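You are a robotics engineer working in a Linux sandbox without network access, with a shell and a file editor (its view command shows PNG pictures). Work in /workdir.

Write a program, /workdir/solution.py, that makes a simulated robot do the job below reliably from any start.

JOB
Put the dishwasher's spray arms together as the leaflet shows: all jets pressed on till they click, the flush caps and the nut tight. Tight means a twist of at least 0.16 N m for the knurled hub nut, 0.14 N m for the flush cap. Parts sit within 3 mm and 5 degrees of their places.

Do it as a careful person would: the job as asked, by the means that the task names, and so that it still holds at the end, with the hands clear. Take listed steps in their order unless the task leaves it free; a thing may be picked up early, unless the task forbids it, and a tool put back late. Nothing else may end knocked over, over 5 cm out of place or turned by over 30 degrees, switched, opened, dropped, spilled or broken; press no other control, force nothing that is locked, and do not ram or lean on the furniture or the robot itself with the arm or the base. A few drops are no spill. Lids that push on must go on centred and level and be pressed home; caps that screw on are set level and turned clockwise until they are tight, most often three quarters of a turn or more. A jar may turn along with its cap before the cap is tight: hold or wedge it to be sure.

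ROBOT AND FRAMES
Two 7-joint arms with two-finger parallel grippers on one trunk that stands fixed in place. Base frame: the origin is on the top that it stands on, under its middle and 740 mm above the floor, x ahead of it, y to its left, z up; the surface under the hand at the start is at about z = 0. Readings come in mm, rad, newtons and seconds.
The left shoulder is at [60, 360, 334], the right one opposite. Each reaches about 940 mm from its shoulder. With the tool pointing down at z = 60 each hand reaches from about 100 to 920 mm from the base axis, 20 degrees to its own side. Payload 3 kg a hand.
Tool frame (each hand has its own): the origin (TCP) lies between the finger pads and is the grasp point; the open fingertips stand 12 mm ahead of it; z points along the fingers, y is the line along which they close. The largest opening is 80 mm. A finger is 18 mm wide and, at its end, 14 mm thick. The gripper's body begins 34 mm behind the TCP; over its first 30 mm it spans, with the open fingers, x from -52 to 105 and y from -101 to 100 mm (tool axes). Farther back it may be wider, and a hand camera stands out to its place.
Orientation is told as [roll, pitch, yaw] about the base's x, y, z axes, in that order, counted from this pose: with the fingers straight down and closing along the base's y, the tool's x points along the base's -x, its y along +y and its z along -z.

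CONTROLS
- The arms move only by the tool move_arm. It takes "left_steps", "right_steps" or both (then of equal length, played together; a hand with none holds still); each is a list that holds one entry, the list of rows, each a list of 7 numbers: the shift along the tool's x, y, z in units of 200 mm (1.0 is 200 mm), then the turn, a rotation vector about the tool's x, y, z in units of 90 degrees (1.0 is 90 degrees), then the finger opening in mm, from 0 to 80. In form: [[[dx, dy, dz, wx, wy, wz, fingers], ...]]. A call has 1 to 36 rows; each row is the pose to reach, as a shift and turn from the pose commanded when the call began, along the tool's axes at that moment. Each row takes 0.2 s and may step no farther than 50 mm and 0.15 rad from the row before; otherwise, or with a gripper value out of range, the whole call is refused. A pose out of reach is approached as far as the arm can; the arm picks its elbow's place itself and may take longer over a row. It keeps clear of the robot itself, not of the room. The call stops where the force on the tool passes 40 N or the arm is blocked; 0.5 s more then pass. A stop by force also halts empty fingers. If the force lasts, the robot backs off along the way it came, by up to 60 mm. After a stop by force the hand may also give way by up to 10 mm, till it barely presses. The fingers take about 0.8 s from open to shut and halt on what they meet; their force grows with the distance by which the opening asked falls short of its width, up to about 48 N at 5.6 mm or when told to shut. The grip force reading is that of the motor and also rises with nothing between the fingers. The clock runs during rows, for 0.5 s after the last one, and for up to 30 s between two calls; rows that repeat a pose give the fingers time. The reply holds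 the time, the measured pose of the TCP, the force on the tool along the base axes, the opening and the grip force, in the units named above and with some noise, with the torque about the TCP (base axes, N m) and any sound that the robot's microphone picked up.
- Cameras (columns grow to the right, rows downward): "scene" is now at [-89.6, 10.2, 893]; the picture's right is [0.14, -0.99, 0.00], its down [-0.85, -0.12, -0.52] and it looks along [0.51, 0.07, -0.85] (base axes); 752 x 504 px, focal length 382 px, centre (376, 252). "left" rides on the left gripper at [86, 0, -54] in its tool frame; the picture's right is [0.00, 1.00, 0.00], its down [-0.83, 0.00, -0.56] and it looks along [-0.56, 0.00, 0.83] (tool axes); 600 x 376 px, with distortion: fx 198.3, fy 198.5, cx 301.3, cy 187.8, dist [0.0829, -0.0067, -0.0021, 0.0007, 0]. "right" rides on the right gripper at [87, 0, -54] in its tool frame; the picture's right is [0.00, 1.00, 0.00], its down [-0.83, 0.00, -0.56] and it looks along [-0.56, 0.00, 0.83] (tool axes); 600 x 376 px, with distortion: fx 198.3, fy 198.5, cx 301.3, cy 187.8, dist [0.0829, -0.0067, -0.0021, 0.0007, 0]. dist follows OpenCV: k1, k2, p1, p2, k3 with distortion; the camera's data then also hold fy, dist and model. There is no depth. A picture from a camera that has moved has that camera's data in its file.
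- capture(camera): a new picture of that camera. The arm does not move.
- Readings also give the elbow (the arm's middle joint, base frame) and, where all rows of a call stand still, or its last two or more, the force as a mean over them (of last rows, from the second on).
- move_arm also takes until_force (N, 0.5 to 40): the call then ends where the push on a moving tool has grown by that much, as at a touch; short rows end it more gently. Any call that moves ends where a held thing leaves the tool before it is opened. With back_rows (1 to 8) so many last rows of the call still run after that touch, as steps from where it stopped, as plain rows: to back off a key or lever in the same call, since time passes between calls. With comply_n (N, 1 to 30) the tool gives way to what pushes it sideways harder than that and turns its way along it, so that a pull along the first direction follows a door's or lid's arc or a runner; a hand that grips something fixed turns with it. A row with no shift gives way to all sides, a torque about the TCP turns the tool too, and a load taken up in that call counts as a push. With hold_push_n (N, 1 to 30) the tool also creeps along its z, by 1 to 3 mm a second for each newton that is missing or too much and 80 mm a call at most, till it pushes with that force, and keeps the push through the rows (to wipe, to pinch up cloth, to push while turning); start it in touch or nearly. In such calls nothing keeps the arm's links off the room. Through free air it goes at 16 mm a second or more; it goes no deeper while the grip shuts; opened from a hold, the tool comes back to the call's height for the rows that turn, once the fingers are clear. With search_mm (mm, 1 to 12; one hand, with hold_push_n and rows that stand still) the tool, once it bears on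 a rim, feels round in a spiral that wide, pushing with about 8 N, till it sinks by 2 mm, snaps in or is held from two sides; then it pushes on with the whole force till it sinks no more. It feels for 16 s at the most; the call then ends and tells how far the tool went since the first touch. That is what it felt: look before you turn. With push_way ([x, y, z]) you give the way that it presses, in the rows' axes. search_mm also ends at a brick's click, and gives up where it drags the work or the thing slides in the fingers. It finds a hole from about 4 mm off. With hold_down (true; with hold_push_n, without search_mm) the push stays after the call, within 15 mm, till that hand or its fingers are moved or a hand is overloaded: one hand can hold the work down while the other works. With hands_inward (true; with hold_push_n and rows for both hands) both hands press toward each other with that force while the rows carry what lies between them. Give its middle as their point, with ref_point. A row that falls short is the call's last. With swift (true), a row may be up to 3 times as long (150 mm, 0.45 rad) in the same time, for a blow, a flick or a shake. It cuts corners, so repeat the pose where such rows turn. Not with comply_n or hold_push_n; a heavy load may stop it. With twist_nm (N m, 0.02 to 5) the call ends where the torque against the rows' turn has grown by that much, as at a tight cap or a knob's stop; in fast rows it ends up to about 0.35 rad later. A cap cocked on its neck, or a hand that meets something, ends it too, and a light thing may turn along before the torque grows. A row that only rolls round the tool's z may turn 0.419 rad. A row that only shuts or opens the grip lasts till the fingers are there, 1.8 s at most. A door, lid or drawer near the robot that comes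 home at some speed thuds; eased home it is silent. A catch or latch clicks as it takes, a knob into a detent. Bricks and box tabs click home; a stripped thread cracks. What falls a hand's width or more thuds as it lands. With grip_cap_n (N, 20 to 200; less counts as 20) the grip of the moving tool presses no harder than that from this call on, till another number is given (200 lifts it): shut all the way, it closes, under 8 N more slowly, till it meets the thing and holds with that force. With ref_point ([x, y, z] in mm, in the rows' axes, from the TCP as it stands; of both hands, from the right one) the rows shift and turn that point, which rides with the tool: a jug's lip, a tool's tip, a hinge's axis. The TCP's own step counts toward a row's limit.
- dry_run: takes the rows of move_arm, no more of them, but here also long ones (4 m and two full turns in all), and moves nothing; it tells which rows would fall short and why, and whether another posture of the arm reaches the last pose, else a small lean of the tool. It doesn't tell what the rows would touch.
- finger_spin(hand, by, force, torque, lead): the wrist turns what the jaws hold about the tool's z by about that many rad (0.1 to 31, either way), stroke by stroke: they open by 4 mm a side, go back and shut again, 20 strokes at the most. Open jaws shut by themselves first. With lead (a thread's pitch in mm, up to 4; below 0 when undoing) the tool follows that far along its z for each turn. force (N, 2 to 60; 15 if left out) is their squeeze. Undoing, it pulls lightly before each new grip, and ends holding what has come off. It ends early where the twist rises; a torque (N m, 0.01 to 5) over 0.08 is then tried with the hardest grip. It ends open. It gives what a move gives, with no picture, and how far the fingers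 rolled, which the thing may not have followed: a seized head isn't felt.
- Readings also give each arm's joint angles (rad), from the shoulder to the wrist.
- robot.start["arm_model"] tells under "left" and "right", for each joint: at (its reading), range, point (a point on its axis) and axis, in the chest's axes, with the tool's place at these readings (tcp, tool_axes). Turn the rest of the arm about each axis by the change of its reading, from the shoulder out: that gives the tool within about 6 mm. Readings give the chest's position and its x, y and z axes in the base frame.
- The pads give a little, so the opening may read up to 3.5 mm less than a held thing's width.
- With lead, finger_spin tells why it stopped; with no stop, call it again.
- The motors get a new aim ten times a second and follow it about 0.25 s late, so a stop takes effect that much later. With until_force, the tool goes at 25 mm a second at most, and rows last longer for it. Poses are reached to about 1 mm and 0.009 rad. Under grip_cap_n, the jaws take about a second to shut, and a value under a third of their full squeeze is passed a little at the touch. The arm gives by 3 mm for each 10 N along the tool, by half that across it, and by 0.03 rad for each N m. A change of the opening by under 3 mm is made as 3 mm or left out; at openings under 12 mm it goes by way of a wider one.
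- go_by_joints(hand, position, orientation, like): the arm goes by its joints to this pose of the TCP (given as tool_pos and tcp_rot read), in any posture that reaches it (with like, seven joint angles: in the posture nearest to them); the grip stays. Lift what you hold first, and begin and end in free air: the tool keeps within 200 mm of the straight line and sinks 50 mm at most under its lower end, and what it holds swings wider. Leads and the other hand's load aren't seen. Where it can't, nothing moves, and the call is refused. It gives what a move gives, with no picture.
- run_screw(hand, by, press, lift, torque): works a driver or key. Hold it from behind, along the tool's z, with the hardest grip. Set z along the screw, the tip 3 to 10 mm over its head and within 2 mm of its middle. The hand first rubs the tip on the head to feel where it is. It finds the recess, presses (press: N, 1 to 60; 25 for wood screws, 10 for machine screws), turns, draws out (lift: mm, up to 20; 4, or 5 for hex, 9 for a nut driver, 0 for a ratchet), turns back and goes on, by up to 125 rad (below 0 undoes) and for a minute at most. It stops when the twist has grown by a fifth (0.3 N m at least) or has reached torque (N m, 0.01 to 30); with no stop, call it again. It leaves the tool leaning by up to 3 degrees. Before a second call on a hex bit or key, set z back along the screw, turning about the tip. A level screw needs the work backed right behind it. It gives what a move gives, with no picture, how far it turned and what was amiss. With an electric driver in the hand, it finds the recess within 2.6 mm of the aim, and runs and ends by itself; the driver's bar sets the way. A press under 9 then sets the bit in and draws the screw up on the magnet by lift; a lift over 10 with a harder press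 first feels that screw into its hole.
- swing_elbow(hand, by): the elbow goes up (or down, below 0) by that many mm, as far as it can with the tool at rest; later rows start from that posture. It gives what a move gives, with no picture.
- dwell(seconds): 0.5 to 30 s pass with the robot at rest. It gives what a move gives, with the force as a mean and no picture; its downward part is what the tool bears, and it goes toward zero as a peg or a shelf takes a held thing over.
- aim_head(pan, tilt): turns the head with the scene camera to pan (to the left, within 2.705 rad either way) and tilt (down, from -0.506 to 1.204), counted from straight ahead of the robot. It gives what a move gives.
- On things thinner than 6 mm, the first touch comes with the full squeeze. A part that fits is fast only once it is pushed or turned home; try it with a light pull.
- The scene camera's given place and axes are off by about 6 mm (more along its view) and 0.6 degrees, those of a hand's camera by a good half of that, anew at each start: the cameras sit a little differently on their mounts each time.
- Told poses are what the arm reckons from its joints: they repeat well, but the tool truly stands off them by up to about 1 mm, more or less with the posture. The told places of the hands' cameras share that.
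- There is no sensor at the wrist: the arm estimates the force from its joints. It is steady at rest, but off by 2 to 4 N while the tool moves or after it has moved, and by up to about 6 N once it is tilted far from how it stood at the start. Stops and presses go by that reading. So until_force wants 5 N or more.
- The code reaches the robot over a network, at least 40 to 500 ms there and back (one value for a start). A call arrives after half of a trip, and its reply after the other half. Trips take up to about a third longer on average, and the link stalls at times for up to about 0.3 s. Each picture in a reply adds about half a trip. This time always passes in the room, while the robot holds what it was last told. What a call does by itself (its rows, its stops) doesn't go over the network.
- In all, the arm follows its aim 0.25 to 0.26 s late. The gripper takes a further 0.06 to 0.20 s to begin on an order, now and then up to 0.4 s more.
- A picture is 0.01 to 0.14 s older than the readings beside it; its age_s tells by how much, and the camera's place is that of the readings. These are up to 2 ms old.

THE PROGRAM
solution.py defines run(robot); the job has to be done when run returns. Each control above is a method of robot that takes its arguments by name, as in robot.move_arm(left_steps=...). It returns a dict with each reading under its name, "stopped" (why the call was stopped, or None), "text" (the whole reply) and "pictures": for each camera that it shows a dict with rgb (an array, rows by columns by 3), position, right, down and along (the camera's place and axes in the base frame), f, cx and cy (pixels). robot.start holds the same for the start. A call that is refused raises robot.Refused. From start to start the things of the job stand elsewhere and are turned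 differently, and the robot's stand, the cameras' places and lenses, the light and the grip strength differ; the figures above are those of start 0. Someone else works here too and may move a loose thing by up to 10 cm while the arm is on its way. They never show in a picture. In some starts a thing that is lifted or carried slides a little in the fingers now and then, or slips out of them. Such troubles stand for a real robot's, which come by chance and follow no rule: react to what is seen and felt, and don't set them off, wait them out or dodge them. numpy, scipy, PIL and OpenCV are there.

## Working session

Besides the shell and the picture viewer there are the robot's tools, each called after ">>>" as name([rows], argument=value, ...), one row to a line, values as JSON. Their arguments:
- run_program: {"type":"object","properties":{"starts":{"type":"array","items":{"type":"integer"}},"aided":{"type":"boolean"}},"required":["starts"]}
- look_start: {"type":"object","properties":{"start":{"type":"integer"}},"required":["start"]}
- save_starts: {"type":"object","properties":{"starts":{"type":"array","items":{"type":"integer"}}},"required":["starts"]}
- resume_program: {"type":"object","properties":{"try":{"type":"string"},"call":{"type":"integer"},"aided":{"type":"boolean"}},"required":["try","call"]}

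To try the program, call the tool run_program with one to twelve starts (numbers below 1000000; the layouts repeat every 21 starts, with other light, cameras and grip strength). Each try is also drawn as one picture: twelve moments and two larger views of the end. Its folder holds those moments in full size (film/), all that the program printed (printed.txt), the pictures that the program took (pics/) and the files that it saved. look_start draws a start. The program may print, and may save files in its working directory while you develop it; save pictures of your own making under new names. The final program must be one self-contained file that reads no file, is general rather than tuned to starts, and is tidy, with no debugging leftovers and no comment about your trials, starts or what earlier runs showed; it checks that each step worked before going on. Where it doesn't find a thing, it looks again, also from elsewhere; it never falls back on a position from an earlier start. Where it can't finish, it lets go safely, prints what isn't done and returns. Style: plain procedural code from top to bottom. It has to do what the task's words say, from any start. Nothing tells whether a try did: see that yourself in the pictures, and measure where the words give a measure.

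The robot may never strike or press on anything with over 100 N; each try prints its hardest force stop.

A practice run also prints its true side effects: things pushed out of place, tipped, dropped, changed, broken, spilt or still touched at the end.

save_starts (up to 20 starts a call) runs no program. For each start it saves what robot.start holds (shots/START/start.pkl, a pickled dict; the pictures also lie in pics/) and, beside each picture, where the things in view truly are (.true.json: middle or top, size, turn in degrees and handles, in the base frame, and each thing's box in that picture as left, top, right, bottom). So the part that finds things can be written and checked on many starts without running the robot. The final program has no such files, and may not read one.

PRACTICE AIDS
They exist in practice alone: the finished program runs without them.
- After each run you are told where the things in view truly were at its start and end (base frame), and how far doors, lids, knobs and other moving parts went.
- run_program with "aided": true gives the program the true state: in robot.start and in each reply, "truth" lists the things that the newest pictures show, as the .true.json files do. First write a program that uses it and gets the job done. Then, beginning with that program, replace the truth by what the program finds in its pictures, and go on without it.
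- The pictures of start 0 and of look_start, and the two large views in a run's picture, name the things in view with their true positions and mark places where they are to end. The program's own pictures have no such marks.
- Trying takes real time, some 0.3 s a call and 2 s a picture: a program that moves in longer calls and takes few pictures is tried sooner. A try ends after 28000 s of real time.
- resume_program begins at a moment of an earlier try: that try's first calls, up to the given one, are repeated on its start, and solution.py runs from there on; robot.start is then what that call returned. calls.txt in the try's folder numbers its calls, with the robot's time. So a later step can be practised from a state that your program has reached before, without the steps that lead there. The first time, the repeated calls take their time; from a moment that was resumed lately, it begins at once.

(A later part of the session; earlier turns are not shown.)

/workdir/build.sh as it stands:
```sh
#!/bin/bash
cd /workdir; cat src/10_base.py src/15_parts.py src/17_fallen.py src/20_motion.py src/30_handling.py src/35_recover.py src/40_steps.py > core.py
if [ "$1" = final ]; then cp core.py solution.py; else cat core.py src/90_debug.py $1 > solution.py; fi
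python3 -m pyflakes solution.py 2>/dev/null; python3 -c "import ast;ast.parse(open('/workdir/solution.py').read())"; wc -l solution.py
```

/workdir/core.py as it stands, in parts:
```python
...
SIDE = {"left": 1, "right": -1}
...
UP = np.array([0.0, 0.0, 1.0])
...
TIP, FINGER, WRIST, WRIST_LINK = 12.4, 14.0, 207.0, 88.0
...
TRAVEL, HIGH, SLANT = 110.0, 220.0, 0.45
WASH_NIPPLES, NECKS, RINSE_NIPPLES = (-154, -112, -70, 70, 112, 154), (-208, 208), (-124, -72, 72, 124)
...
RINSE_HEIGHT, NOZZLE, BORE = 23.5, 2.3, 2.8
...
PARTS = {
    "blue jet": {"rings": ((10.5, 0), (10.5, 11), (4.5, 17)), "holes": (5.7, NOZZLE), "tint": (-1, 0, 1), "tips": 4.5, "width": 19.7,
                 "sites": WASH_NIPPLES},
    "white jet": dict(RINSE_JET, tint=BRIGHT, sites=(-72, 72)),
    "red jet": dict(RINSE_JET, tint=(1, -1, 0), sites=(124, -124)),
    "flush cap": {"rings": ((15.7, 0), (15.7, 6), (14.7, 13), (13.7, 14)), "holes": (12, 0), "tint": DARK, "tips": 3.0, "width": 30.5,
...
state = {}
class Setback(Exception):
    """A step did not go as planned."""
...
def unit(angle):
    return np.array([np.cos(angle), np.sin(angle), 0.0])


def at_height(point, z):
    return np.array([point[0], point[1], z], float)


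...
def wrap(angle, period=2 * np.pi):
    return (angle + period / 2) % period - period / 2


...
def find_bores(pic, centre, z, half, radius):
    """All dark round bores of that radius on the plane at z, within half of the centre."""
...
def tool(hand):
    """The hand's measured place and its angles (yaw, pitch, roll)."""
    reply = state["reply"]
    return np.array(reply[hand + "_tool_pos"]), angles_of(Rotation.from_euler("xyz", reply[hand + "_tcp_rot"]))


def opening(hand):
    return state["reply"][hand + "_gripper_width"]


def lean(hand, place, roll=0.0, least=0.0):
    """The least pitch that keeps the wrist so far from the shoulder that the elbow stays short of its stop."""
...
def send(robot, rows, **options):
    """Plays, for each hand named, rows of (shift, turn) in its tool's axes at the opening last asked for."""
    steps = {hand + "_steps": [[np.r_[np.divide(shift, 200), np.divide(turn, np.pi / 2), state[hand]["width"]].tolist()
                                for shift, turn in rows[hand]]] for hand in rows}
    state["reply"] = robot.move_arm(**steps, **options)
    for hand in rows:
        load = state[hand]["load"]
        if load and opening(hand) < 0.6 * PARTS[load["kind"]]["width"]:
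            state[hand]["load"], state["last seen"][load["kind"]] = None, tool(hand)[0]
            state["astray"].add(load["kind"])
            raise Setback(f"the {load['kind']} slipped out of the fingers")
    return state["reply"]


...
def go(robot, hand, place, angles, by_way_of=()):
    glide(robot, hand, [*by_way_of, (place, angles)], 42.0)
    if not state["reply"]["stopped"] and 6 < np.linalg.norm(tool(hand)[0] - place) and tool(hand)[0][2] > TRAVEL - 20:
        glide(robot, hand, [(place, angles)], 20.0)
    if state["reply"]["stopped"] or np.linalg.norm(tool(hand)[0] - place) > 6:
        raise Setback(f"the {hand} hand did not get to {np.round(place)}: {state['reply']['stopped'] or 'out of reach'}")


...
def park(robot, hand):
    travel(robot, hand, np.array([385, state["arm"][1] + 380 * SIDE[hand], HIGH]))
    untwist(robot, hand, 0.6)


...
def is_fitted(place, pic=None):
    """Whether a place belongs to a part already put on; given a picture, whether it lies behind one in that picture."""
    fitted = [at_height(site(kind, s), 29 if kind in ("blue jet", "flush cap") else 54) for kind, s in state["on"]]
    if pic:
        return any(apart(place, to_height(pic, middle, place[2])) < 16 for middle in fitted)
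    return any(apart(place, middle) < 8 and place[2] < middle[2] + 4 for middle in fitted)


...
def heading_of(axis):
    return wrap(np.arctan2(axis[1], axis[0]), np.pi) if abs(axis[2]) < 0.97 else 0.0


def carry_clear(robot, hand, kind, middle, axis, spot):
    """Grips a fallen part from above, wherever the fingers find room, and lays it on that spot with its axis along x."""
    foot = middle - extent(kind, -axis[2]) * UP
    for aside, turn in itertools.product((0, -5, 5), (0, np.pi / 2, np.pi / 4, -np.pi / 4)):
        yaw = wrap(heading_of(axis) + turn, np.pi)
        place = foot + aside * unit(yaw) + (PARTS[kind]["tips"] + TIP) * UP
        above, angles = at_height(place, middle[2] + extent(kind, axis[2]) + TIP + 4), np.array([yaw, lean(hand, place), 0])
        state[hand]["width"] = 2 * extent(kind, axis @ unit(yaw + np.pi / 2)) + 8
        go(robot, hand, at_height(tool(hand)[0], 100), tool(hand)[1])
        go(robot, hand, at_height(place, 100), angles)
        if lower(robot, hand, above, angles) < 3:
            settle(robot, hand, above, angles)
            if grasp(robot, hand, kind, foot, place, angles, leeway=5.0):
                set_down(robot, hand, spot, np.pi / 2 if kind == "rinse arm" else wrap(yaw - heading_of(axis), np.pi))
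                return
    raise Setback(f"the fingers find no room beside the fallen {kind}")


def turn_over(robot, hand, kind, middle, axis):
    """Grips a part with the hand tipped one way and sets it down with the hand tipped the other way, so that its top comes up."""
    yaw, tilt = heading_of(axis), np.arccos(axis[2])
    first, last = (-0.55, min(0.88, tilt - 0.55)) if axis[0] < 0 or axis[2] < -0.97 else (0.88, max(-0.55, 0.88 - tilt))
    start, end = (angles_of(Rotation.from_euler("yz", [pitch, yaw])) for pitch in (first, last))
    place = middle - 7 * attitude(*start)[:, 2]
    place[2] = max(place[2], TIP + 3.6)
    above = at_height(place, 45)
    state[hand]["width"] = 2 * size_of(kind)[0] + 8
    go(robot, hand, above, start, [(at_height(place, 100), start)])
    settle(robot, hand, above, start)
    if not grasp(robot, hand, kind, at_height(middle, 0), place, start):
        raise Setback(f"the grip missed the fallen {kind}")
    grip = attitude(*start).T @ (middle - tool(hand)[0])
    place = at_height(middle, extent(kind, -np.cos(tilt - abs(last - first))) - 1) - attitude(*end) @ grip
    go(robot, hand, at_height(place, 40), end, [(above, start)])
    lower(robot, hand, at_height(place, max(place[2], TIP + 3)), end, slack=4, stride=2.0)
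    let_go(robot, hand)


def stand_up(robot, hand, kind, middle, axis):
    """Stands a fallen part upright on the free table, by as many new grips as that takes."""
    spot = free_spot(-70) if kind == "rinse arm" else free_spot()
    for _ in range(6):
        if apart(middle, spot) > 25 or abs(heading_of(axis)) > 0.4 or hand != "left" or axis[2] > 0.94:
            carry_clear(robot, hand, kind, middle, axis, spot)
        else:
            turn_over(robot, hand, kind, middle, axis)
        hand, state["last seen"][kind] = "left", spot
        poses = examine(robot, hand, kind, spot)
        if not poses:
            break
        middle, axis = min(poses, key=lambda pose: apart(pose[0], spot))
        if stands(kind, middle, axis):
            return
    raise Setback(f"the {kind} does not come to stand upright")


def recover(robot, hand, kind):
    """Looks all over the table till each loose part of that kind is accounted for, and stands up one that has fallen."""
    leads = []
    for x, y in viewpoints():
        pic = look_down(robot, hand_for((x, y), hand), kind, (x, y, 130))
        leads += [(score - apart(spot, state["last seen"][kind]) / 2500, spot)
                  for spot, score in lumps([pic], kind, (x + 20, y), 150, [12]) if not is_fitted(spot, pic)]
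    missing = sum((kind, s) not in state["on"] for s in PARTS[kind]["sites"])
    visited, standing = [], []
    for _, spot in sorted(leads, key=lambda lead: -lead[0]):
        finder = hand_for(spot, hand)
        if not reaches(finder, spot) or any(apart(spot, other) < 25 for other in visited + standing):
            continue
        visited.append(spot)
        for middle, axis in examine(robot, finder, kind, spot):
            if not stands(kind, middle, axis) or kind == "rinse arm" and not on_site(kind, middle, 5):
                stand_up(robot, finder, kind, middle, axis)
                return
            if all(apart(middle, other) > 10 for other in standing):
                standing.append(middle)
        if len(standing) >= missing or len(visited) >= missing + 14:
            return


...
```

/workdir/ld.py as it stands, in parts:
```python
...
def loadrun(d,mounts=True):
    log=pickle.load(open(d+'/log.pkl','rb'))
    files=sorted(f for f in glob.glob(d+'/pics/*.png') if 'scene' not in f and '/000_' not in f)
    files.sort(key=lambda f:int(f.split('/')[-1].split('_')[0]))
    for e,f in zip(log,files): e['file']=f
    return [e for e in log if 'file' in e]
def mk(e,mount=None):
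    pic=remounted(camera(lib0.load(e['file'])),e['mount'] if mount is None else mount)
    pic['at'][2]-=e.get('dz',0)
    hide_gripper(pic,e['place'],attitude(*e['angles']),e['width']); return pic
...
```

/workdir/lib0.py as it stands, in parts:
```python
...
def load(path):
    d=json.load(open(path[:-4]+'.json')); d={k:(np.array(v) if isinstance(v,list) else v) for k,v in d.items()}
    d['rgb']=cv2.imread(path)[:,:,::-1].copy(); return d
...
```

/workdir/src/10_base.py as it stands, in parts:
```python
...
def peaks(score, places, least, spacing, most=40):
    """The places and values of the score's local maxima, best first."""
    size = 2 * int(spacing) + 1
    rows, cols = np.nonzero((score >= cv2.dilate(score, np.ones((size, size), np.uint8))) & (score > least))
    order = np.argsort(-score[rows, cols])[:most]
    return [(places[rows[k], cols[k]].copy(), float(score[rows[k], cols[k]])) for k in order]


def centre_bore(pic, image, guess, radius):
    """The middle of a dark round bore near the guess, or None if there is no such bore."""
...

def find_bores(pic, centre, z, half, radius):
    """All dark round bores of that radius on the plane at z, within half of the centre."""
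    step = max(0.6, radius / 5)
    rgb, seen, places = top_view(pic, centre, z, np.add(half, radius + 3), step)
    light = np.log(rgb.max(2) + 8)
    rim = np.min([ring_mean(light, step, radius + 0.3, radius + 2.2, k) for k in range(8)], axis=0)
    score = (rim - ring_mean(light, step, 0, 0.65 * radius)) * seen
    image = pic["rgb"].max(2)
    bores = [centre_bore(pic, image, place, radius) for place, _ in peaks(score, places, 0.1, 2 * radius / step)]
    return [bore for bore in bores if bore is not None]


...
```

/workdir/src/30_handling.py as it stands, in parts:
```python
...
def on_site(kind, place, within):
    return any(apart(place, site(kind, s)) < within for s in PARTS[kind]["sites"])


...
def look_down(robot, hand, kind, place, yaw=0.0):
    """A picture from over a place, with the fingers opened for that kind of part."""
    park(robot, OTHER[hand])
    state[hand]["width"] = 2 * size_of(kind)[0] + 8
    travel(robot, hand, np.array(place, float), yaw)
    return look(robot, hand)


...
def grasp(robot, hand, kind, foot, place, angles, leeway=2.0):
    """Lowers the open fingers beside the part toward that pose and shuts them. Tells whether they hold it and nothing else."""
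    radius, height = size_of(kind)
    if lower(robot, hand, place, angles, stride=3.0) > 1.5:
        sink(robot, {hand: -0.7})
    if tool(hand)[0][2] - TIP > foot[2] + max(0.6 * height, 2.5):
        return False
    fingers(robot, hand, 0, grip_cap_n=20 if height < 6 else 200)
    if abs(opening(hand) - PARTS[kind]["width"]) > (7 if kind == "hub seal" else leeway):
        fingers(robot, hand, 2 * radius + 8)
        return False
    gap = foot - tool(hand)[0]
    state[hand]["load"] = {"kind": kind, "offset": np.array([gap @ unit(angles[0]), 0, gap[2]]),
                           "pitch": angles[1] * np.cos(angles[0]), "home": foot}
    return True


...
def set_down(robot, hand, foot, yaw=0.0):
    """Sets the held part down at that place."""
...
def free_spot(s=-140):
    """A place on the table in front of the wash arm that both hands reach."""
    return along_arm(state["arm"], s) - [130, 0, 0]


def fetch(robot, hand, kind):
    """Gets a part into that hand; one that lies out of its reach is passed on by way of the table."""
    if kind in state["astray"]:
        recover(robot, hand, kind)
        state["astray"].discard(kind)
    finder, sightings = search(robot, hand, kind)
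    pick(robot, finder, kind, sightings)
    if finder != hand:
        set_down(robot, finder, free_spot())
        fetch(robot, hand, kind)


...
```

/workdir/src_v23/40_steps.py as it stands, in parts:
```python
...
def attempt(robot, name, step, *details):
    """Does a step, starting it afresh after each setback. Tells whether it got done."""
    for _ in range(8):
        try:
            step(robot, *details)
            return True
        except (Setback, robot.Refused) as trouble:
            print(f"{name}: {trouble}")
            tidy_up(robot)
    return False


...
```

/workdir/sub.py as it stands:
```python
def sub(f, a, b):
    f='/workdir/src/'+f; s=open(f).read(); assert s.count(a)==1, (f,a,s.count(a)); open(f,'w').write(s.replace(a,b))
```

```bash
cd /workdir && python3 - <<'E'
from sub import sub
sub('20_motion.py','380 * SIDE[hand], HIGH','470 * SIDE[hand], HIGH')
sub('20_motion.py','0.6 * PARTS[load["kind"]]["width"]','0.6 * load["width"]')
sub('30_handling.py','''    state[hand]["load"] = {"kind": kind, "offset": np.array([gap @ unit(angles[0]), 0, gap[2]]),''',
'''    state[hand]["load"] = {"kind": kind, "width": opening(hand), "offset": np.array([gap @ unit(angles[0]), 0, gap[2]]),''')
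sub('30_handling.py','''        recover(robot, hand, kind)
''','''        (recover_rinse_arm if kind == "rinse arm" else recover)(robot, hand, kind)
''')
f='35_recover.py'
sub(f,'def carry_clear(robot, hand, kind, middle, axis, spot):','def carry_clear(robot, hand, kind, middle, axis):')
sub(f,'lays it on that spot','lays it on the free spot')
sub(f,'set_down(robot, hand, spot, np.pi / 2 if kind == "rinse arm" else wrap(yaw - heading_of(axis), np.pi))','set_down(robot, hand, free_spot(), wrap(yaw - heading_of(axis), np.pi))')
sub(f,'grasp(robot, hand, kind, at_height(middle, 0), place, start)','grasp(robot, hand, kind, place - TIP * UP, place, start)')
sub(f,'''    spot = free_spot(-70) if kind == "rinse arm" else free_spot()
''','''    spot = free_spot()
''')
sub(f,'on the free table, by','on the free spot, by')
sub(f,'carry_clear(robot, hand, kind, middle, axis, spot)','carry_clear(robot, hand, kind, middle, axis)')
sub(f,'for _ in range(6):','for _ in range(8):')
sub(f,''' or kind == "rinse arm" and not on_site(kind, middle, 5):''',':')
open('src/'+f,'a').write('''

def recover_rinse_arm(robot, hand, kind):
    """Takes a rinse arm that lies askew by its bar, and lays it on the free table beside the wash arm."""
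    views = ((at_height(state["arm"], 130) + [0, y, 0], yaw) for y in (0, -120, -240, -360) for yaw in (1.3, -1.3, 0.0))
    poses = (spot_rinse_arm(look_down(robot, hand, kind, over, yaw), over) for over, yaw in views)
    middle, way = next(filter(None, poses), (None, None))
    if middle is None or on_site(kind, middle, 3):
        return
    for s in np.copysign(1, way[2]) * np.array([60, 100, -60, -100]):
        tips = middle + s * way - 17 * UP
        angles = np.array([heading_of(way), lean(hand, tips + 50 * UP), 0])
        go(robot, hand, at_height(tips, 130), angles, [(at_height(tool(hand)[0], 130), tool(hand)[1])])
        if grasp(robot, hand, kind, tips - 2 * UP, tips + TIP * UP, angles, leeway=26.0):
            turned = np.copysign(np.pi / 2, s)
            go(robot, hand, at_height(free_spot(-10), HIGH), np.array([turned, 0, 0]), [(at_height(tips, HIGH), angles)])
            set_down(robot, hand, free_spot(abs(s) - 70) + 4.5 * UP, turned)
            state["last seen"][kind] = free_spot(-70)
            return
    raise Setback("the fingers find no room beside the fallen rinse arm")
''')
open('src/17_fallen.py','a').write('''

def spot_rinse_arm(pic, centre):
    """The middle of the rinse arm's row of nipples and the way it runs, at any tilt; None unless all four bores are seen."""
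    rays = [bore - pic["at"] for bore in find_bores(pic, centre, 45, 200, BORE) if not is_fitted(bore, pic)]
    for four in itertools.permutations([np.cross(np.eye(3), ray / np.linalg.norm(ray)) for ray in rays[:12]], 4):
        terms = np.concatenate([np.kron([1, s / 100], across) for across, s in zip(four, RINSE_NIPPLES)])
        fit = np.linalg.svd(terms)[2][-1]
        fit *= np.copysign(100 / np.linalg.norm(fit[3:]), -fit[2])
        if np.abs(terms @ fit).max() < 0.6 and fit[3] > 0 and 15 < pic["at"][2] + fit[2] < 95:
            return pic["at"] + fit[:3], fit[3:] / 100
    return None
''')
E
./build.sh; cat > /tmp/b.py <<'E'
exec(open('core.py').read()); exec(open('ld.py').read())
L=loadrun('runs/028_start60')
sel=[e for e in L if 900<e['call']<1060 and abs(e['place'][1]-100)<250 and e['hand']=='right']+[e for e in L if e['call']>2400 and e['hand']=='right' and abs(e['place'][1]-100)<150]
for e in sel:
    state.update(arm=e['arm'],on=e['on'])
    pic=mk(e); t0=time.time(); n=len([b for b in find_bores(pic,e['place'],45,200,BORE) if not is_fitted(b,pic)])
    print(e['call'],e['place'],e['angles'][0].round(1),e['file'].split('/')[-1],n,spot_rinse_arm(pic,e['place']),[(t['centre'],t['tilt'],t['yaw']) for t in e['truth'] if t['name']=='rinse arm'],round(time.time()-t0,1))
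E
python3 /tmp/b.py | cut -c1-220 | sed 's/array//g'
```

```text
1371 solution.py
906 [461.3 124.  107.4] 0.0 967_right.png 1 None [([447.0, 83.0, 39.0], 19, -94.0)] 0.5
924 [289.3 -45.  129.8] -0.0 985_right.png 0 None [([444.0, 82.0, 38.0], 23, -93.0)] 0.4
926 [401.2 -45.9 129.6] 0.0 987_right.png 3 None [([444.0, 82.0, 38.0], 23, -93.0)] 0.4
928 [529.8 -44.6 129.7] -0.0 989_right.png 0 None [([444.0, 82.0, 38.0], 23, -93.0)] 0.8
930 [290.3 124.1 129.9] -0.0 991_right.png 1 None [([444.0, 82.0, 38.0], 23, -93.0)] 0.7
932 [398.9 124.9 130.3] 0.0 993_right.png 2 None [([444.0, 82.0, 38.0], 23, -93.0)] 0.6
934 [529.6 125.1 130.2] 0.0 995_right.png 1 None [([444.0, 82.0, 38.0], 23, -93.0)] 0.4
956 [474.3 123.6  98.1] 1.3 1018_right.png 2 None [([444.0, 82.0, 38.0], 23, -93.0)] 0.7
958 [475.9 122.2 100.7] 0.0 1020_right.png 0 None [([444.0, 82.0, 38.0], 23, -93.0)] 0.5
960 [475.4 122.7 100.4] -1.3 1022_right.png 1 None [([444.0, 82.0, 38.0], 23, -93.0)] 0.4
962 [455.9 -81.4  99.7] 1.3 1024_right.png 0 None [([444.0, 82.0, 38.0], 23, -93.0)] 0.4
964 [456.9 -81.3 100.4] -0.0 1026_right.png 1 None [([444.0, 82.0, 38.0], 23, -93.0)] 0.4
966 [457.4 -81.5 100.1] -1.3 1028_right.png 0 None [([444.0, 82.0, 38.0], 23, -93.0)] 0.4
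974 [495.8 105.1 101.8] 1.3 1036_right.png 1 None [([444.0, 82.0, 38.0], 23, -93.0)] 0.5
976 [497.9 105.1  99.6] -0.0 1038_right.png 0 None [([444.0, 82.0, 38.0], 23, -93.0)] 0.5
978 [497.6 104.7  99.5] -1.3 1040_right.png 2 None [([444.0, 82.0, 38.0], 23, -93.0)] 0.4
980 [477.2  73.4 100.6] 1.3 1042_right.png 0 None [([444.0, 82.0, 38.0], 23, -93.0)] 0.4
982 [476.   72.5  99.5] -0.0 1044_right.png 0 None [([444.0, 82.0, 38.0], 23, -93.0)] 0.5
984 [476.6  73.2 100.1] -1.3 1046_right.png 1 None [([444.0, 82.0, 38.0], 23, -93.0)] 0.6
996 [613.7  53.8  99.7] 1.3 1059_right.png 2 None [([444.0, 82.0, 38.0], 23, -93.0)] 0.5
998 [613.8  52.1 100.2] 0.0 1061_right.png 2 None [([444.0, 82.0, 38.0], 23, -93.0)] 0.5
1000 [614.3  52.7 100.4] -1.3 1063_right.png 1 None [([444.0, 82.0, 38.0], 23, -93.0)] 0.5
1002 [448.1  88.6 100. ] 1.3 1065_right.png 1 None [([444.0, 82.0, 38.0], 23, -93.0)] 0.4
1004 [448.3  89.5  99.7] -0.0 1067_right.png 1 None [([444.0, 82.0, 38.0], 23, -93.0)] 0.4
1006 [448.   89.3 100.4] -1.3 1069_right.png 1 None [([444.0, 82.0, 38.0], 23, -93.0)] 0.4
1014 [465.9  48.5 100.3] 1.3 1077_right.png 0 None [([444.0, 82.0, 38.0], 23, -93.0)] 0.4
1016 [469.2  47.2 100.6] -0.0 1079_right.png 1 None [([444.0, 82.0, 38.0], 23, -93.0)] 0.5
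1018 [469.8  47.8  99.7] -1.3 1081_right.png 1 None [([444.0, 82.0, 38.0], 23, -93.0)] 0.4
1020 [494.4  42.   99.7] 1.3 1084_right.png 0 None [([444.0, 82.0, 38.0], 23, -93.0)] 0.4
1022 [494.2  44.1 100.7] -0.0 1086_right.png 0 None [([444.0, 82.0, 38.0], 23, -93.0)] 0.4
1024 [494.3  42.8  99.7] -1.3 1088_right.png 0 None [([444.0, 82.0, 38.0], 23, -93.0)] 0.4
1036 [475.9 163.5  99.8] 1.3 1100_right.png 1 None [([444.0, 82.0, 38.0], 23, -93.0)] 0.5
1038 [477.1 163.9 100.3] -0.0 1102_right.png 0 None [([444.0, 82.0, 38.0], 23, -93.0)] 0.4
1040 [477.  163.7  99.7] -1.3 1104_right.png 3 None [([444.0, 82.0, 38.0], 23, -93.0)] 0.4
1052 [440.4 129.   98.1] 1.3 1116_right.png 2 None [([444.0, 82.0, 38.0], 23, -93.0)] 0.5
1054 [441.2 129.  100.6] -0.0 1118_right.png 1 None [([444.0, 82.0, 38.0], 23, -93.0)] 0.5
1056 [440.  128.4  99.7] -1.3 1120_right.png 0 None [([444.0, 82.0, 38.0], 23, -93.0)] 0.6
1058 [430.2 124.6 129.8] 0.0 1123_right.png 1 None [([444.0, 82.0, 38.0], 23, -93.0)] 0.5
2402 [472.5 119.1 100.9] -1.3 2484_right.png 0 None [([425.0, 74.0, 35.0], 17, -96.0)] 0.4
2417 [590.2  35.2 101.2] 1.3 2499_right.png 2 None [([425.0, 74.0, 35.0], 17, -96.0)] 0.5
2419 [588.   35.6  99.3] -0.0 2501_right.png 3 None [([425.0, 74.0, 35.0], 17, -96.0)] 0.5
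2421 [589.3  37.  100.5] -1.3 2503_right.png 3 None [([425.0, 74.0, 35.0], 17, -96.0)] 0.5
2423 [494.3  99.6 100.1] 1.3 2505_right.png 2 None [([425.0, 74.0, 35.0], 17, -96.0)] 0.4
2425 [495.  100.7  99.7] -0.0 2507_right.png 1 None [([425.0, 74.0, 35.0], 17, -96.0)] 0.8
2427 [494.9  99.9 100.3] -1.3 2509_right.png 1 None [([425.0, 74.0, 35.0], 17, -96.0)] 0.4
2441 [465.4  33.3 100. ] 1.3 2523_right.png 3 None [([425.0, 74.0, 35.0], 17, -96.0)] 0.5
2443 [466.8  34.1  99.9] 0.0 2525_right.png 0 None [([425.0, 74.0, 35.0], 17, -96.0)] 0.5
2445 [465.9  34.1 100.5] -1.3 2527_right.png 4 None [([425.0, 74.0, 35.0], 17, -96.0)] 0.6
2447 [443.9  76.   99.4] 1.3 2530_right.png 3 None [([425.0, 74.0, 35.0], 17, -96.0)] 0.5
2449 [444.1  77.1 100.3] -0.0 2532_right.png 1 None [([425.0, 74.0, 35.0], 17, -96.0)] 0.4
2451 [443.7  76.7 100. ] -1.3 2534_right.png 2 None [([425.0, 74.0, 35.0], 17, -96.0)] 0.4
2459 [300.7  95.4 100.5] 1.3 2542_right.png 3 None [([425.0, 74.0, 35.0], 17, -96.0)] 0.5
2461 [300.9  93.7 100.6] -0.0 2544_right.png 3 None [([425.0, 74.0, 35.0], 17, -96.0)] 0.4
2463 [300.8  94.2  99.9] -1.3 2546_right.png 1 None [([425.0, 74.0, 35.0], 17, -96.0)] 0.5
2465 [477.3 161.  100.5] 1.3 2548_right.png 2 None [([425.0, 74.0, 35.0], 17, -96.0)] 0.5
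2467 [478.5 159.1  99.8] -0.0 2550_right.png 0 None [([425.0, 74.0, 35.0], 17, -96.0)] 0.4
2469 [478.1 159.7  99.6] -1.3 2552_right.png 0 None [([425.0, 74.0, 35.0], 17, -96.0)] 0.5
2471 [421.7  98.   99.7] 1.3 2554_right.png 3 None [([425.0, 74.0, 35.0], 17, -96.0)] 0.4
2473 [421.8  99.7 100.7] -0.0 2556_right.png 2 None [([425.0, 74.0, 35.0], 17, -96.0)] 0.5
2475 [421.5  99.1 100. ] -1.3 2558_right.png 3 None [([425.0, 74.0, 35.0], 17, -96.0)] 0.4
2477 [439.4 125.6  99.8] 1.3 2560_right.png 4 None [([425.0, 74.0, 35.0], 17, -96.0)] 0.4
2479 [438.1 126.1  99.9] -0.0 2562_right.png 1 None [([425.0, 74.0, 35.0], 17, -96.0)] 0.4
2481 [439.4 126.2 100.3] -1.3 2564_right.png 0 None [([425.0, 74.0, 35.0], 17, -96.0)] 0.4
2499 [430.6 123.8 128.5] -0.0 2582_right.png 1 None [([425.0, 74.0, 35.0], 17, -96.0)] 0.4
2501 [399.9 123.5 130.4] 0.0 2584_right.png 2 None [([425.0, 74.0, 35.0], 17, -96.0)] 0.4
2503 [529.8 125.6 128.5] 0.0 2586_right.png 1 None [([425.0, 74.0, 35.0], 17, -96.0)] 0.5
2505 [398.9 -45.3 130.7] -0.0 2588_right.png 2 None [([425.0, 74.0, 35.0], 17, -96.0)] 0.4
2512 [530.5 -46.2 130. ] -0.0 2595_right.png 2 None [([425.0, 74.0, 35.0], 17, -96.0)] 0.5
2518 [290.5 124.2 130. ] -0.0 2601_right.png 2 None [([425.0, 74.0, 35.0], 17, -96.0)] 0.4
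2532 [289.8 -45.3 131. ] -0.0 2615_right.png 2 None [([425.0, 74.0, 35.0], 17, -96.0)] 0.4
```

```bash
cd /workdir && python3 - <<'E'
from sub import sub
sub('10_base.py','''def find_bores(pic, centre, z, half, radius):
    """All dark round bores of that radius on the plane at z, within half of the centre."""
''','''def dark_spots(pic, centre, z, half, radius):
    """The dark spots of about that radius on the plane at z, within half of the centre, clearest first."""
''')
sub('10_base.py','''    image = pic["rgb"].max(2)
    bores = [centre_bore(pic, image, place, radius) for place, _ in peaks(score, places, 0.1, 2 * radius / step)]
''','''    return [place for place, _ in peaks(score, places, 0.1, 2 * radius / step)]


def find_bores(pic, centre, z, half, radius):
    """Those of the dark spots that are round bores of just that radius."""
    image = pic["rgb"].max(2)
    bores = [centre_bore(pic, image, spot, radius) for spot in dark_spots(pic, centre, z, half, radius)]
''')
s=open('src/17_fallen.py').read()
s=s[:s.index('def spot_rinse_arm')]+'''def spot_rinse_arm(pic, centre):
    """The middle of the rinse arm's row of nipples and the way it runs, at any tilt; None unless all four bores are seen."""
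    spots = sorted((spot for spot in dark_spots(pic, centre, 45, 200, BORE) if not is_fitted(spot, pic))[:20], key=lambda spot: spot[0])
    for four in itertools.combinations([np.cross(np.eye(3), ray / np.linalg.norm(ray)) for ray in spots - pic["at"]], 4):
        terms = np.concatenate([np.kron([1, s / 100], across) for across, s in zip(four, RINSE_NIPPLES)])
        fit = np.linalg.svd(terms)[2][-1]
        fit *= np.copysign(100 / np.linalg.norm(fit[3:]), -fit[2])
        if np.abs(terms @ fit).max() < 0.6 and 15 < pic["at"][2] + fit[2] < 95:
            return pic["at"] + fit[:3], fit[3:] / 100
    return None
'''
s=s.replace('sorted((spot for spot in dark_spots(pic, centre, 45, 200, BORE) if not is_fitted(spot, pic))[:20], key=lambda spot: spot[0])','[spot for spot in dark_spots(pic, centre, 45, 200, BORE) if not is_fitted(spot, pic)][:20]')
s=s.replace('''    for four in itertools.combinations([np.cross(np.eye(3), ray / np.linalg.norm(ray)) for ray in spots - pic["at"]], 4):''','''    rays = [spot - pic["at"] for spot in sorted(spots, key=lambda spot: spot[0])]
    for four in itertools.combinations([np.cross(np.eye(3), ray / np.linalg.norm(ray)) for ray in rays], 4):''')
open('src/17_fallen.py','w').write(s)
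E
./build.sh; sed -i 's/find_bores(pic/dark_spots(pic/' /tmp/b.py; python3 /tmp/b.py | cut -c1-220 | sed 's/array//g'
```

```text
1377 solution.py
906 [461.3 124.  107.4] 0.0 967_right.png 15 None [([447.0, 83.0, 39.0], 19, -94.0)] 0.5
924 [289.3 -45.  129.8] -0.0 985_right.png 14 None [([444.0, 82.0, 38.0], 23, -93.0)] 0.4
926 [401.2 -45.9 129.6] 0.0 987_right.png 16 None [([444.0, 82.0, 38.0], 23, -93.0)] 0.5
928 [529.8 -44.6 129.7] -0.0 989_right.png 24 None [([444.0, 82.0, 38.0], 23, -93.0)] 0.8
930 [290.3 124.1 129.9] -0.0 991_right.png 10 None [([444.0, 82.0, 38.0], 23, -93.0)] 0.3
932 [398.9 124.9 130.3] 0.0 993_right.png 10 None [([444.0, 82.0, 38.0], 23, -93.0)] 0.3
934 [529.6 125.1 130.2] 0.0 995_right.png 23 None [([444.0, 82.0, 38.0], 23, -93.0)] 0.8
956 [474.3 123.6  98.1] 1.3 1018_right.png 15 (([442.3 ,  77.35,  49.78]), ([ 0.99, -0.1 ,  0.12])) [([444.0, 82.0, 38.0], 23, -93.0)] 0.3
958 [475.9 122.2 100.7] 0.0 1020_right.png 14 None [([444.0, 82.0, 38.0], 23, -93.0)] 0.5
960 [475.4 122.7 100.4] -1.3 1022_right.png 11 None [([444.0, 82.0, 38.0], 23, -93.0)] 0.6
962 [455.9 -81.4  99.7] 1.3 1024_right.png 12 None [([444.0, 82.0, 38.0], 23, -93.0)] 0.4
964 [456.9 -81.3 100.4] -0.0 1026_right.png 15 None [([444.0, 82.0, 38.0], 23, -93.0)] 0.4
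966 [457.4 -81.5 100.1] -1.3 1028_right.png 6 None [([444.0, 82.0, 38.0], 23, -93.0)] 0.3
974 [495.8 105.1 101.8] 1.3 1036_right.png 20 (([444.65,  79.19,  44.82]), ([ 0.98, -0.11,  0.14])) [([444.0, 82.0, 38.0], 23, -93.0)] 0.6
976 [497.9 105.1  99.6] -0.0 1038_right.png 21 None [([444.0, 82.0, 38.0], 23, -93.0)] 1.1
978 [497.6 104.7  99.5] -1.3 1040_right.png 19 None [([444.0, 82.0, 38.0], 23, -93.0)] 0.6
980 [477.2  73.4 100.6] 1.3 1042_right.png 16 (([442.18,  77.28,  49.6 ]), ([ 0.99, -0.1 ,  0.12])) [([444.0, 82.0, 38.0], 23, -93.0)] 0.4
982 [476.   72.5  99.5] -0.0 1044_right.png 25 None [([444.0, 82.0, 38.0], 23, -93.0)] 0.7
984 [476.6  73.2 100.1] -1.3 1046_right.png 17 (([441.92,  77.58,  49.38]), ([ 0.99, -0.09,  0.12])) [([444.0, 82.0, 38.0], 23, -93.0)] 0.3
996 [613.7  53.8  99.7] 1.3 1059_right.png 37 None [([444.0, 82.0, 38.0], 23, -93.0)] 0.7
998 [613.8  52.1 100.2] 0.0 1061_right.png 39 None [([444.0, 82.0, 38.0], 23, -93.0)] 0.9
1000 [614.3  52.7 100.4] -1.3 1063_right.png 35 None [([444.0, 82.0, 38.0], 23, -93.0)] 0.7
1002 [448.1  88.6 100. ] 1.3 1065_right.png 14 (([442.16,  77.66,  49.69]), ([ 0.99, -0.1 ,  0.12])) [([444.0, 82.0, 38.0], 23, -93.0)] 0.4
1004 [448.3  89.5  99.7] -0.0 1067_right.png 15 None [([444.0, 82.0, 38.0], 23, -93.0)] 0.4
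1006 [448.   89.3 100.4] -1.3 1069_right.png 12 None [([444.0, 82.0, 38.0], 23, -93.0)] 0.5
1014 [465.9  48.5 100.3] 1.3 1077_right.png 12 None [([444.0, 82.0, 38.0], 23, -93.0)] 0.4
1016 [469.2  47.2 100.6] -0.0 1079_right.png 15 None [([444.0, 82.0, 38.0], 23, -93.0)] 0.4
1018 [469.8  47.8  99.7] -1.3 1081_right.png 18 (([441.33,  76.99,  49.67]), ([ 0.99, -0.1 ,  0.12])) [([444.0, 82.0, 38.0], 23, -93.0)] 0.5
1020 [494.4  42.   99.7] 1.3 1084_right.png 23 None [([444.0, 82.0, 38.0], 23, -93.0)] 0.7
1022 [494.2  44.1 100.7] -0.0 1086_right.png 17 None [([444.0, 82.0, 38.0], 23, -93.0)] 0.5
1024 [494.3  42.8  99.7] -1.3 1088_right.png 22 (([566.36,  75.47,  93.32]), ([ 0.85, -0.41, -0.34])) [([444.0, 82.0, 38.0], 23, -93.0)] 0.5
1036 [475.9 163.5  99.8] 1.3 1100_right.png 17 None [([444.0, 82.0, 38.0], 23, -93.0)] 0.5
1038 [477.1 163.9 100.3] -0.0 1102_right.png 17 None [([444.0, 82.0, 38.0], 23, -93.0)] 0.6
1040 [477.  163.7  99.7] -1.3 1104_right.png 16 None [([444.0, 82.0, 38.0], 23, -93.0)] 0.5
1052 [440.4 129.   98.1] 1.3 1116_right.png 11 (([441.59,  77.82,  49.75]), ([ 0.99, -0.1 ,  0.12])) [([444.0, 82.0, 38.0], 23, -93.0)] 0.3
1054 [441.2 129.  100.6] -0.0 1118_right.png 15 None [([444.0, 82.0, 38.0], 23, -93.0)] 0.4
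1056 [440.  128.4  99.7] -1.3 1120_right.png 13 None [([444.0, 82.0, 38.0], 23, -93.0)] 0.4
1058 [430.2 124.6 129.8] 0.0 1123_right.png 10 None [([444.0, 82.0, 38.0], 23, -93.0)] 0.3
2402 [472.5 119.1 100.9] -1.3 2484_right.png 16 None [([425.0, 74.0, 35.0], 17, -96.0)] 0.5
2417 [590.2  35.2 101.2] 1.3 2499_right.png 34 None [([425.0, 74.0, 35.0], 17, -96.0)] 0.7
2419 [588.   35.6  99.3] -0.0 2501_right.png 40 None [([425.0, 74.0, 35.0], 17, -96.0)] 0.7
2421 [589.3  37.  100.5] -1.3 2503_right.png 34 None [([425.0, 74.0, 35.0], 17, -96.0)] 0.7
2423 [494.3  99.6 100.1] 1.3 2505_right.png 22 None [([425.0, 74.0, 35.0], 17, -96.0)] 0.7
2425 [495.  100.7  99.7] -0.0 2507_right.png 23 None [([425.0, 74.0, 35.0], 17, -96.0)] 0.7
2427 [494.9  99.9 100.3] -1.3 2509_right.png 22 None [([425.0, 74.0, 35.0], 17, -96.0)] 0.7
2441 [465.4  33.3 100. ] 1.3 2523_right.png 12 (([422.03,  70.55,  47.34]), ([ 0.98, -0.15,  0.16])) [([425.0, 74.0, 35.0], 17, -96.0)] 0.3
2443 [466.8  34.1  99.9] 0.0 2525_right.png 14 None [([425.0, 74.0, 35.0], 17, -96.0)] 0.4
2445 [465.9  34.1 100.5] -1.3 2527_right.png 20 None [([425.0, 74.0, 35.0], 17, -96.0)] 0.7
2447 [443.9  76.   99.4] 1.3 2530_right.png 15 (([422.82,  71.25,  46.93]), ([ 0.98, -0.13,  0.15])) [([425.0, 74.0, 35.0], 17, -96.0)] 0.3
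2449 [444.1  77.1 100.3] -0.0 2532_right.png 16 None [([425.0, 74.0, 35.0], 17, -96.0)] 0.5
2451 [443.7  76.7 100. ] -1.3 2534_right.png 15 None [([425.0, 74.0, 35.0], 17, -96.0)] 0.4
2459 [300.7  95.4 100.5] 1.3 2542_right.png 16 None [([425.0, 74.0, 35.0], 17, -96.0)] 0.4
2461 [300.9  93.7 100.6] -0.0 2544_right.png 15 (([460.5 , 198.01,  23.55]), ([ 0.16,  0.99, -0.05])) [([425.0, 74.0, 35.0], 17, -96.0)] 0.4
2463 [300.8  94.2  99.9] -1.3 2546_right.png 13 None [([425.0, 74.0, 35.0], 17, -96.0)] 0.4
2465 [477.3 161.  100.5] 1.3 2548_right.png 19 None [([425.0, 74.0, 35.0], 17, -96.0)] 0.6
2467 [478.5 159.1  99.8] -0.0 2550_right.png 15 None [([425.0, 74.0, 35.0], 17, -96.0)] 0.4
2469 [478.1 159.7  99.6] -1.3 2552_right.png 19 (([423.15,  71.2 ,  46.65]), ([ 0.98, -0.14,  0.15])) [([425.0, 74.0, 35.0], 17, -96.0)] 0.4
2471 [421.7  98.   99.7] 1.3 2554_right.png 14 (([422.25,  71.56,  46.78]), ([ 0.98, -0.14,  0.16])) [([425.0, 74.0, 35.0], 17, -96.0)] 0.3
2473 [421.8  99.7 100.7] -0.0 2556_right.png 16 None [([425.0, 74.0, 35.0], 17, -96.0)] 0.5
2475 [421.5  99.1 100. ] -1.3 2558_right.png 15 None [([425.0, 74.0, 35.0], 17, -96.0)] 0.6
2477 [439.4 125.6  99.8] 1.3 2560_right.png 18 (([422.1 ,  71.19,  47.06]), ([ 0.98, -0.14,  0.16])) [([425.0, 74.0, 35.0], 17, -96.0)] 0.3
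2479 [438.1 126.1  99.9] -0.0 2562_right.png 14 None [([425.0, 74.0, 35.0], 17, -96.0)] 0.4
2481 [439.4 126.2 100.3] -1.3 2564_right.png 19 None [([425.0, 74.0, 35.0], 17, -96.0)] 0.6
2499 [430.6 123.8 128.5] -0.0 2582_right.png 13 None [([425.0, 74.0, 35.0], 17, -96.0)] 0.4
2501 [399.9 123.5 130.4] 0.0 2584_right.png 9 None [([425.0, 74.0, 35.0], 17, -96.0)] 0.3
2503 [529.8 125.6 128.5] 0.0 2586_right.png 26 None [([425.0, 74.0, 35.0], 17, -96.0)] 0.7
2505 [398.9 -45.3 130.7] -0.0 2588_right.png 16 None [([425.0, 74.0, 35.0], 17, -96.0)] 0.5
2512 [530.5 -46.2 130. ] -0.0 2595_right.png 24 None [([425.0, 74.0, 35.0], 17, -96.0)] 0.7
2518 [290.5 124.2 130. ] -0.0 2601_right.png 9 None [([425.0, 74.0, 35.0], 17, -96.0)] 0.3
2532 [289.8 -45.3 131. ] -0.0 2615_right.png 16 None [([425.0, 74.0, 35.0], 17, -96.0)] 0.5
```

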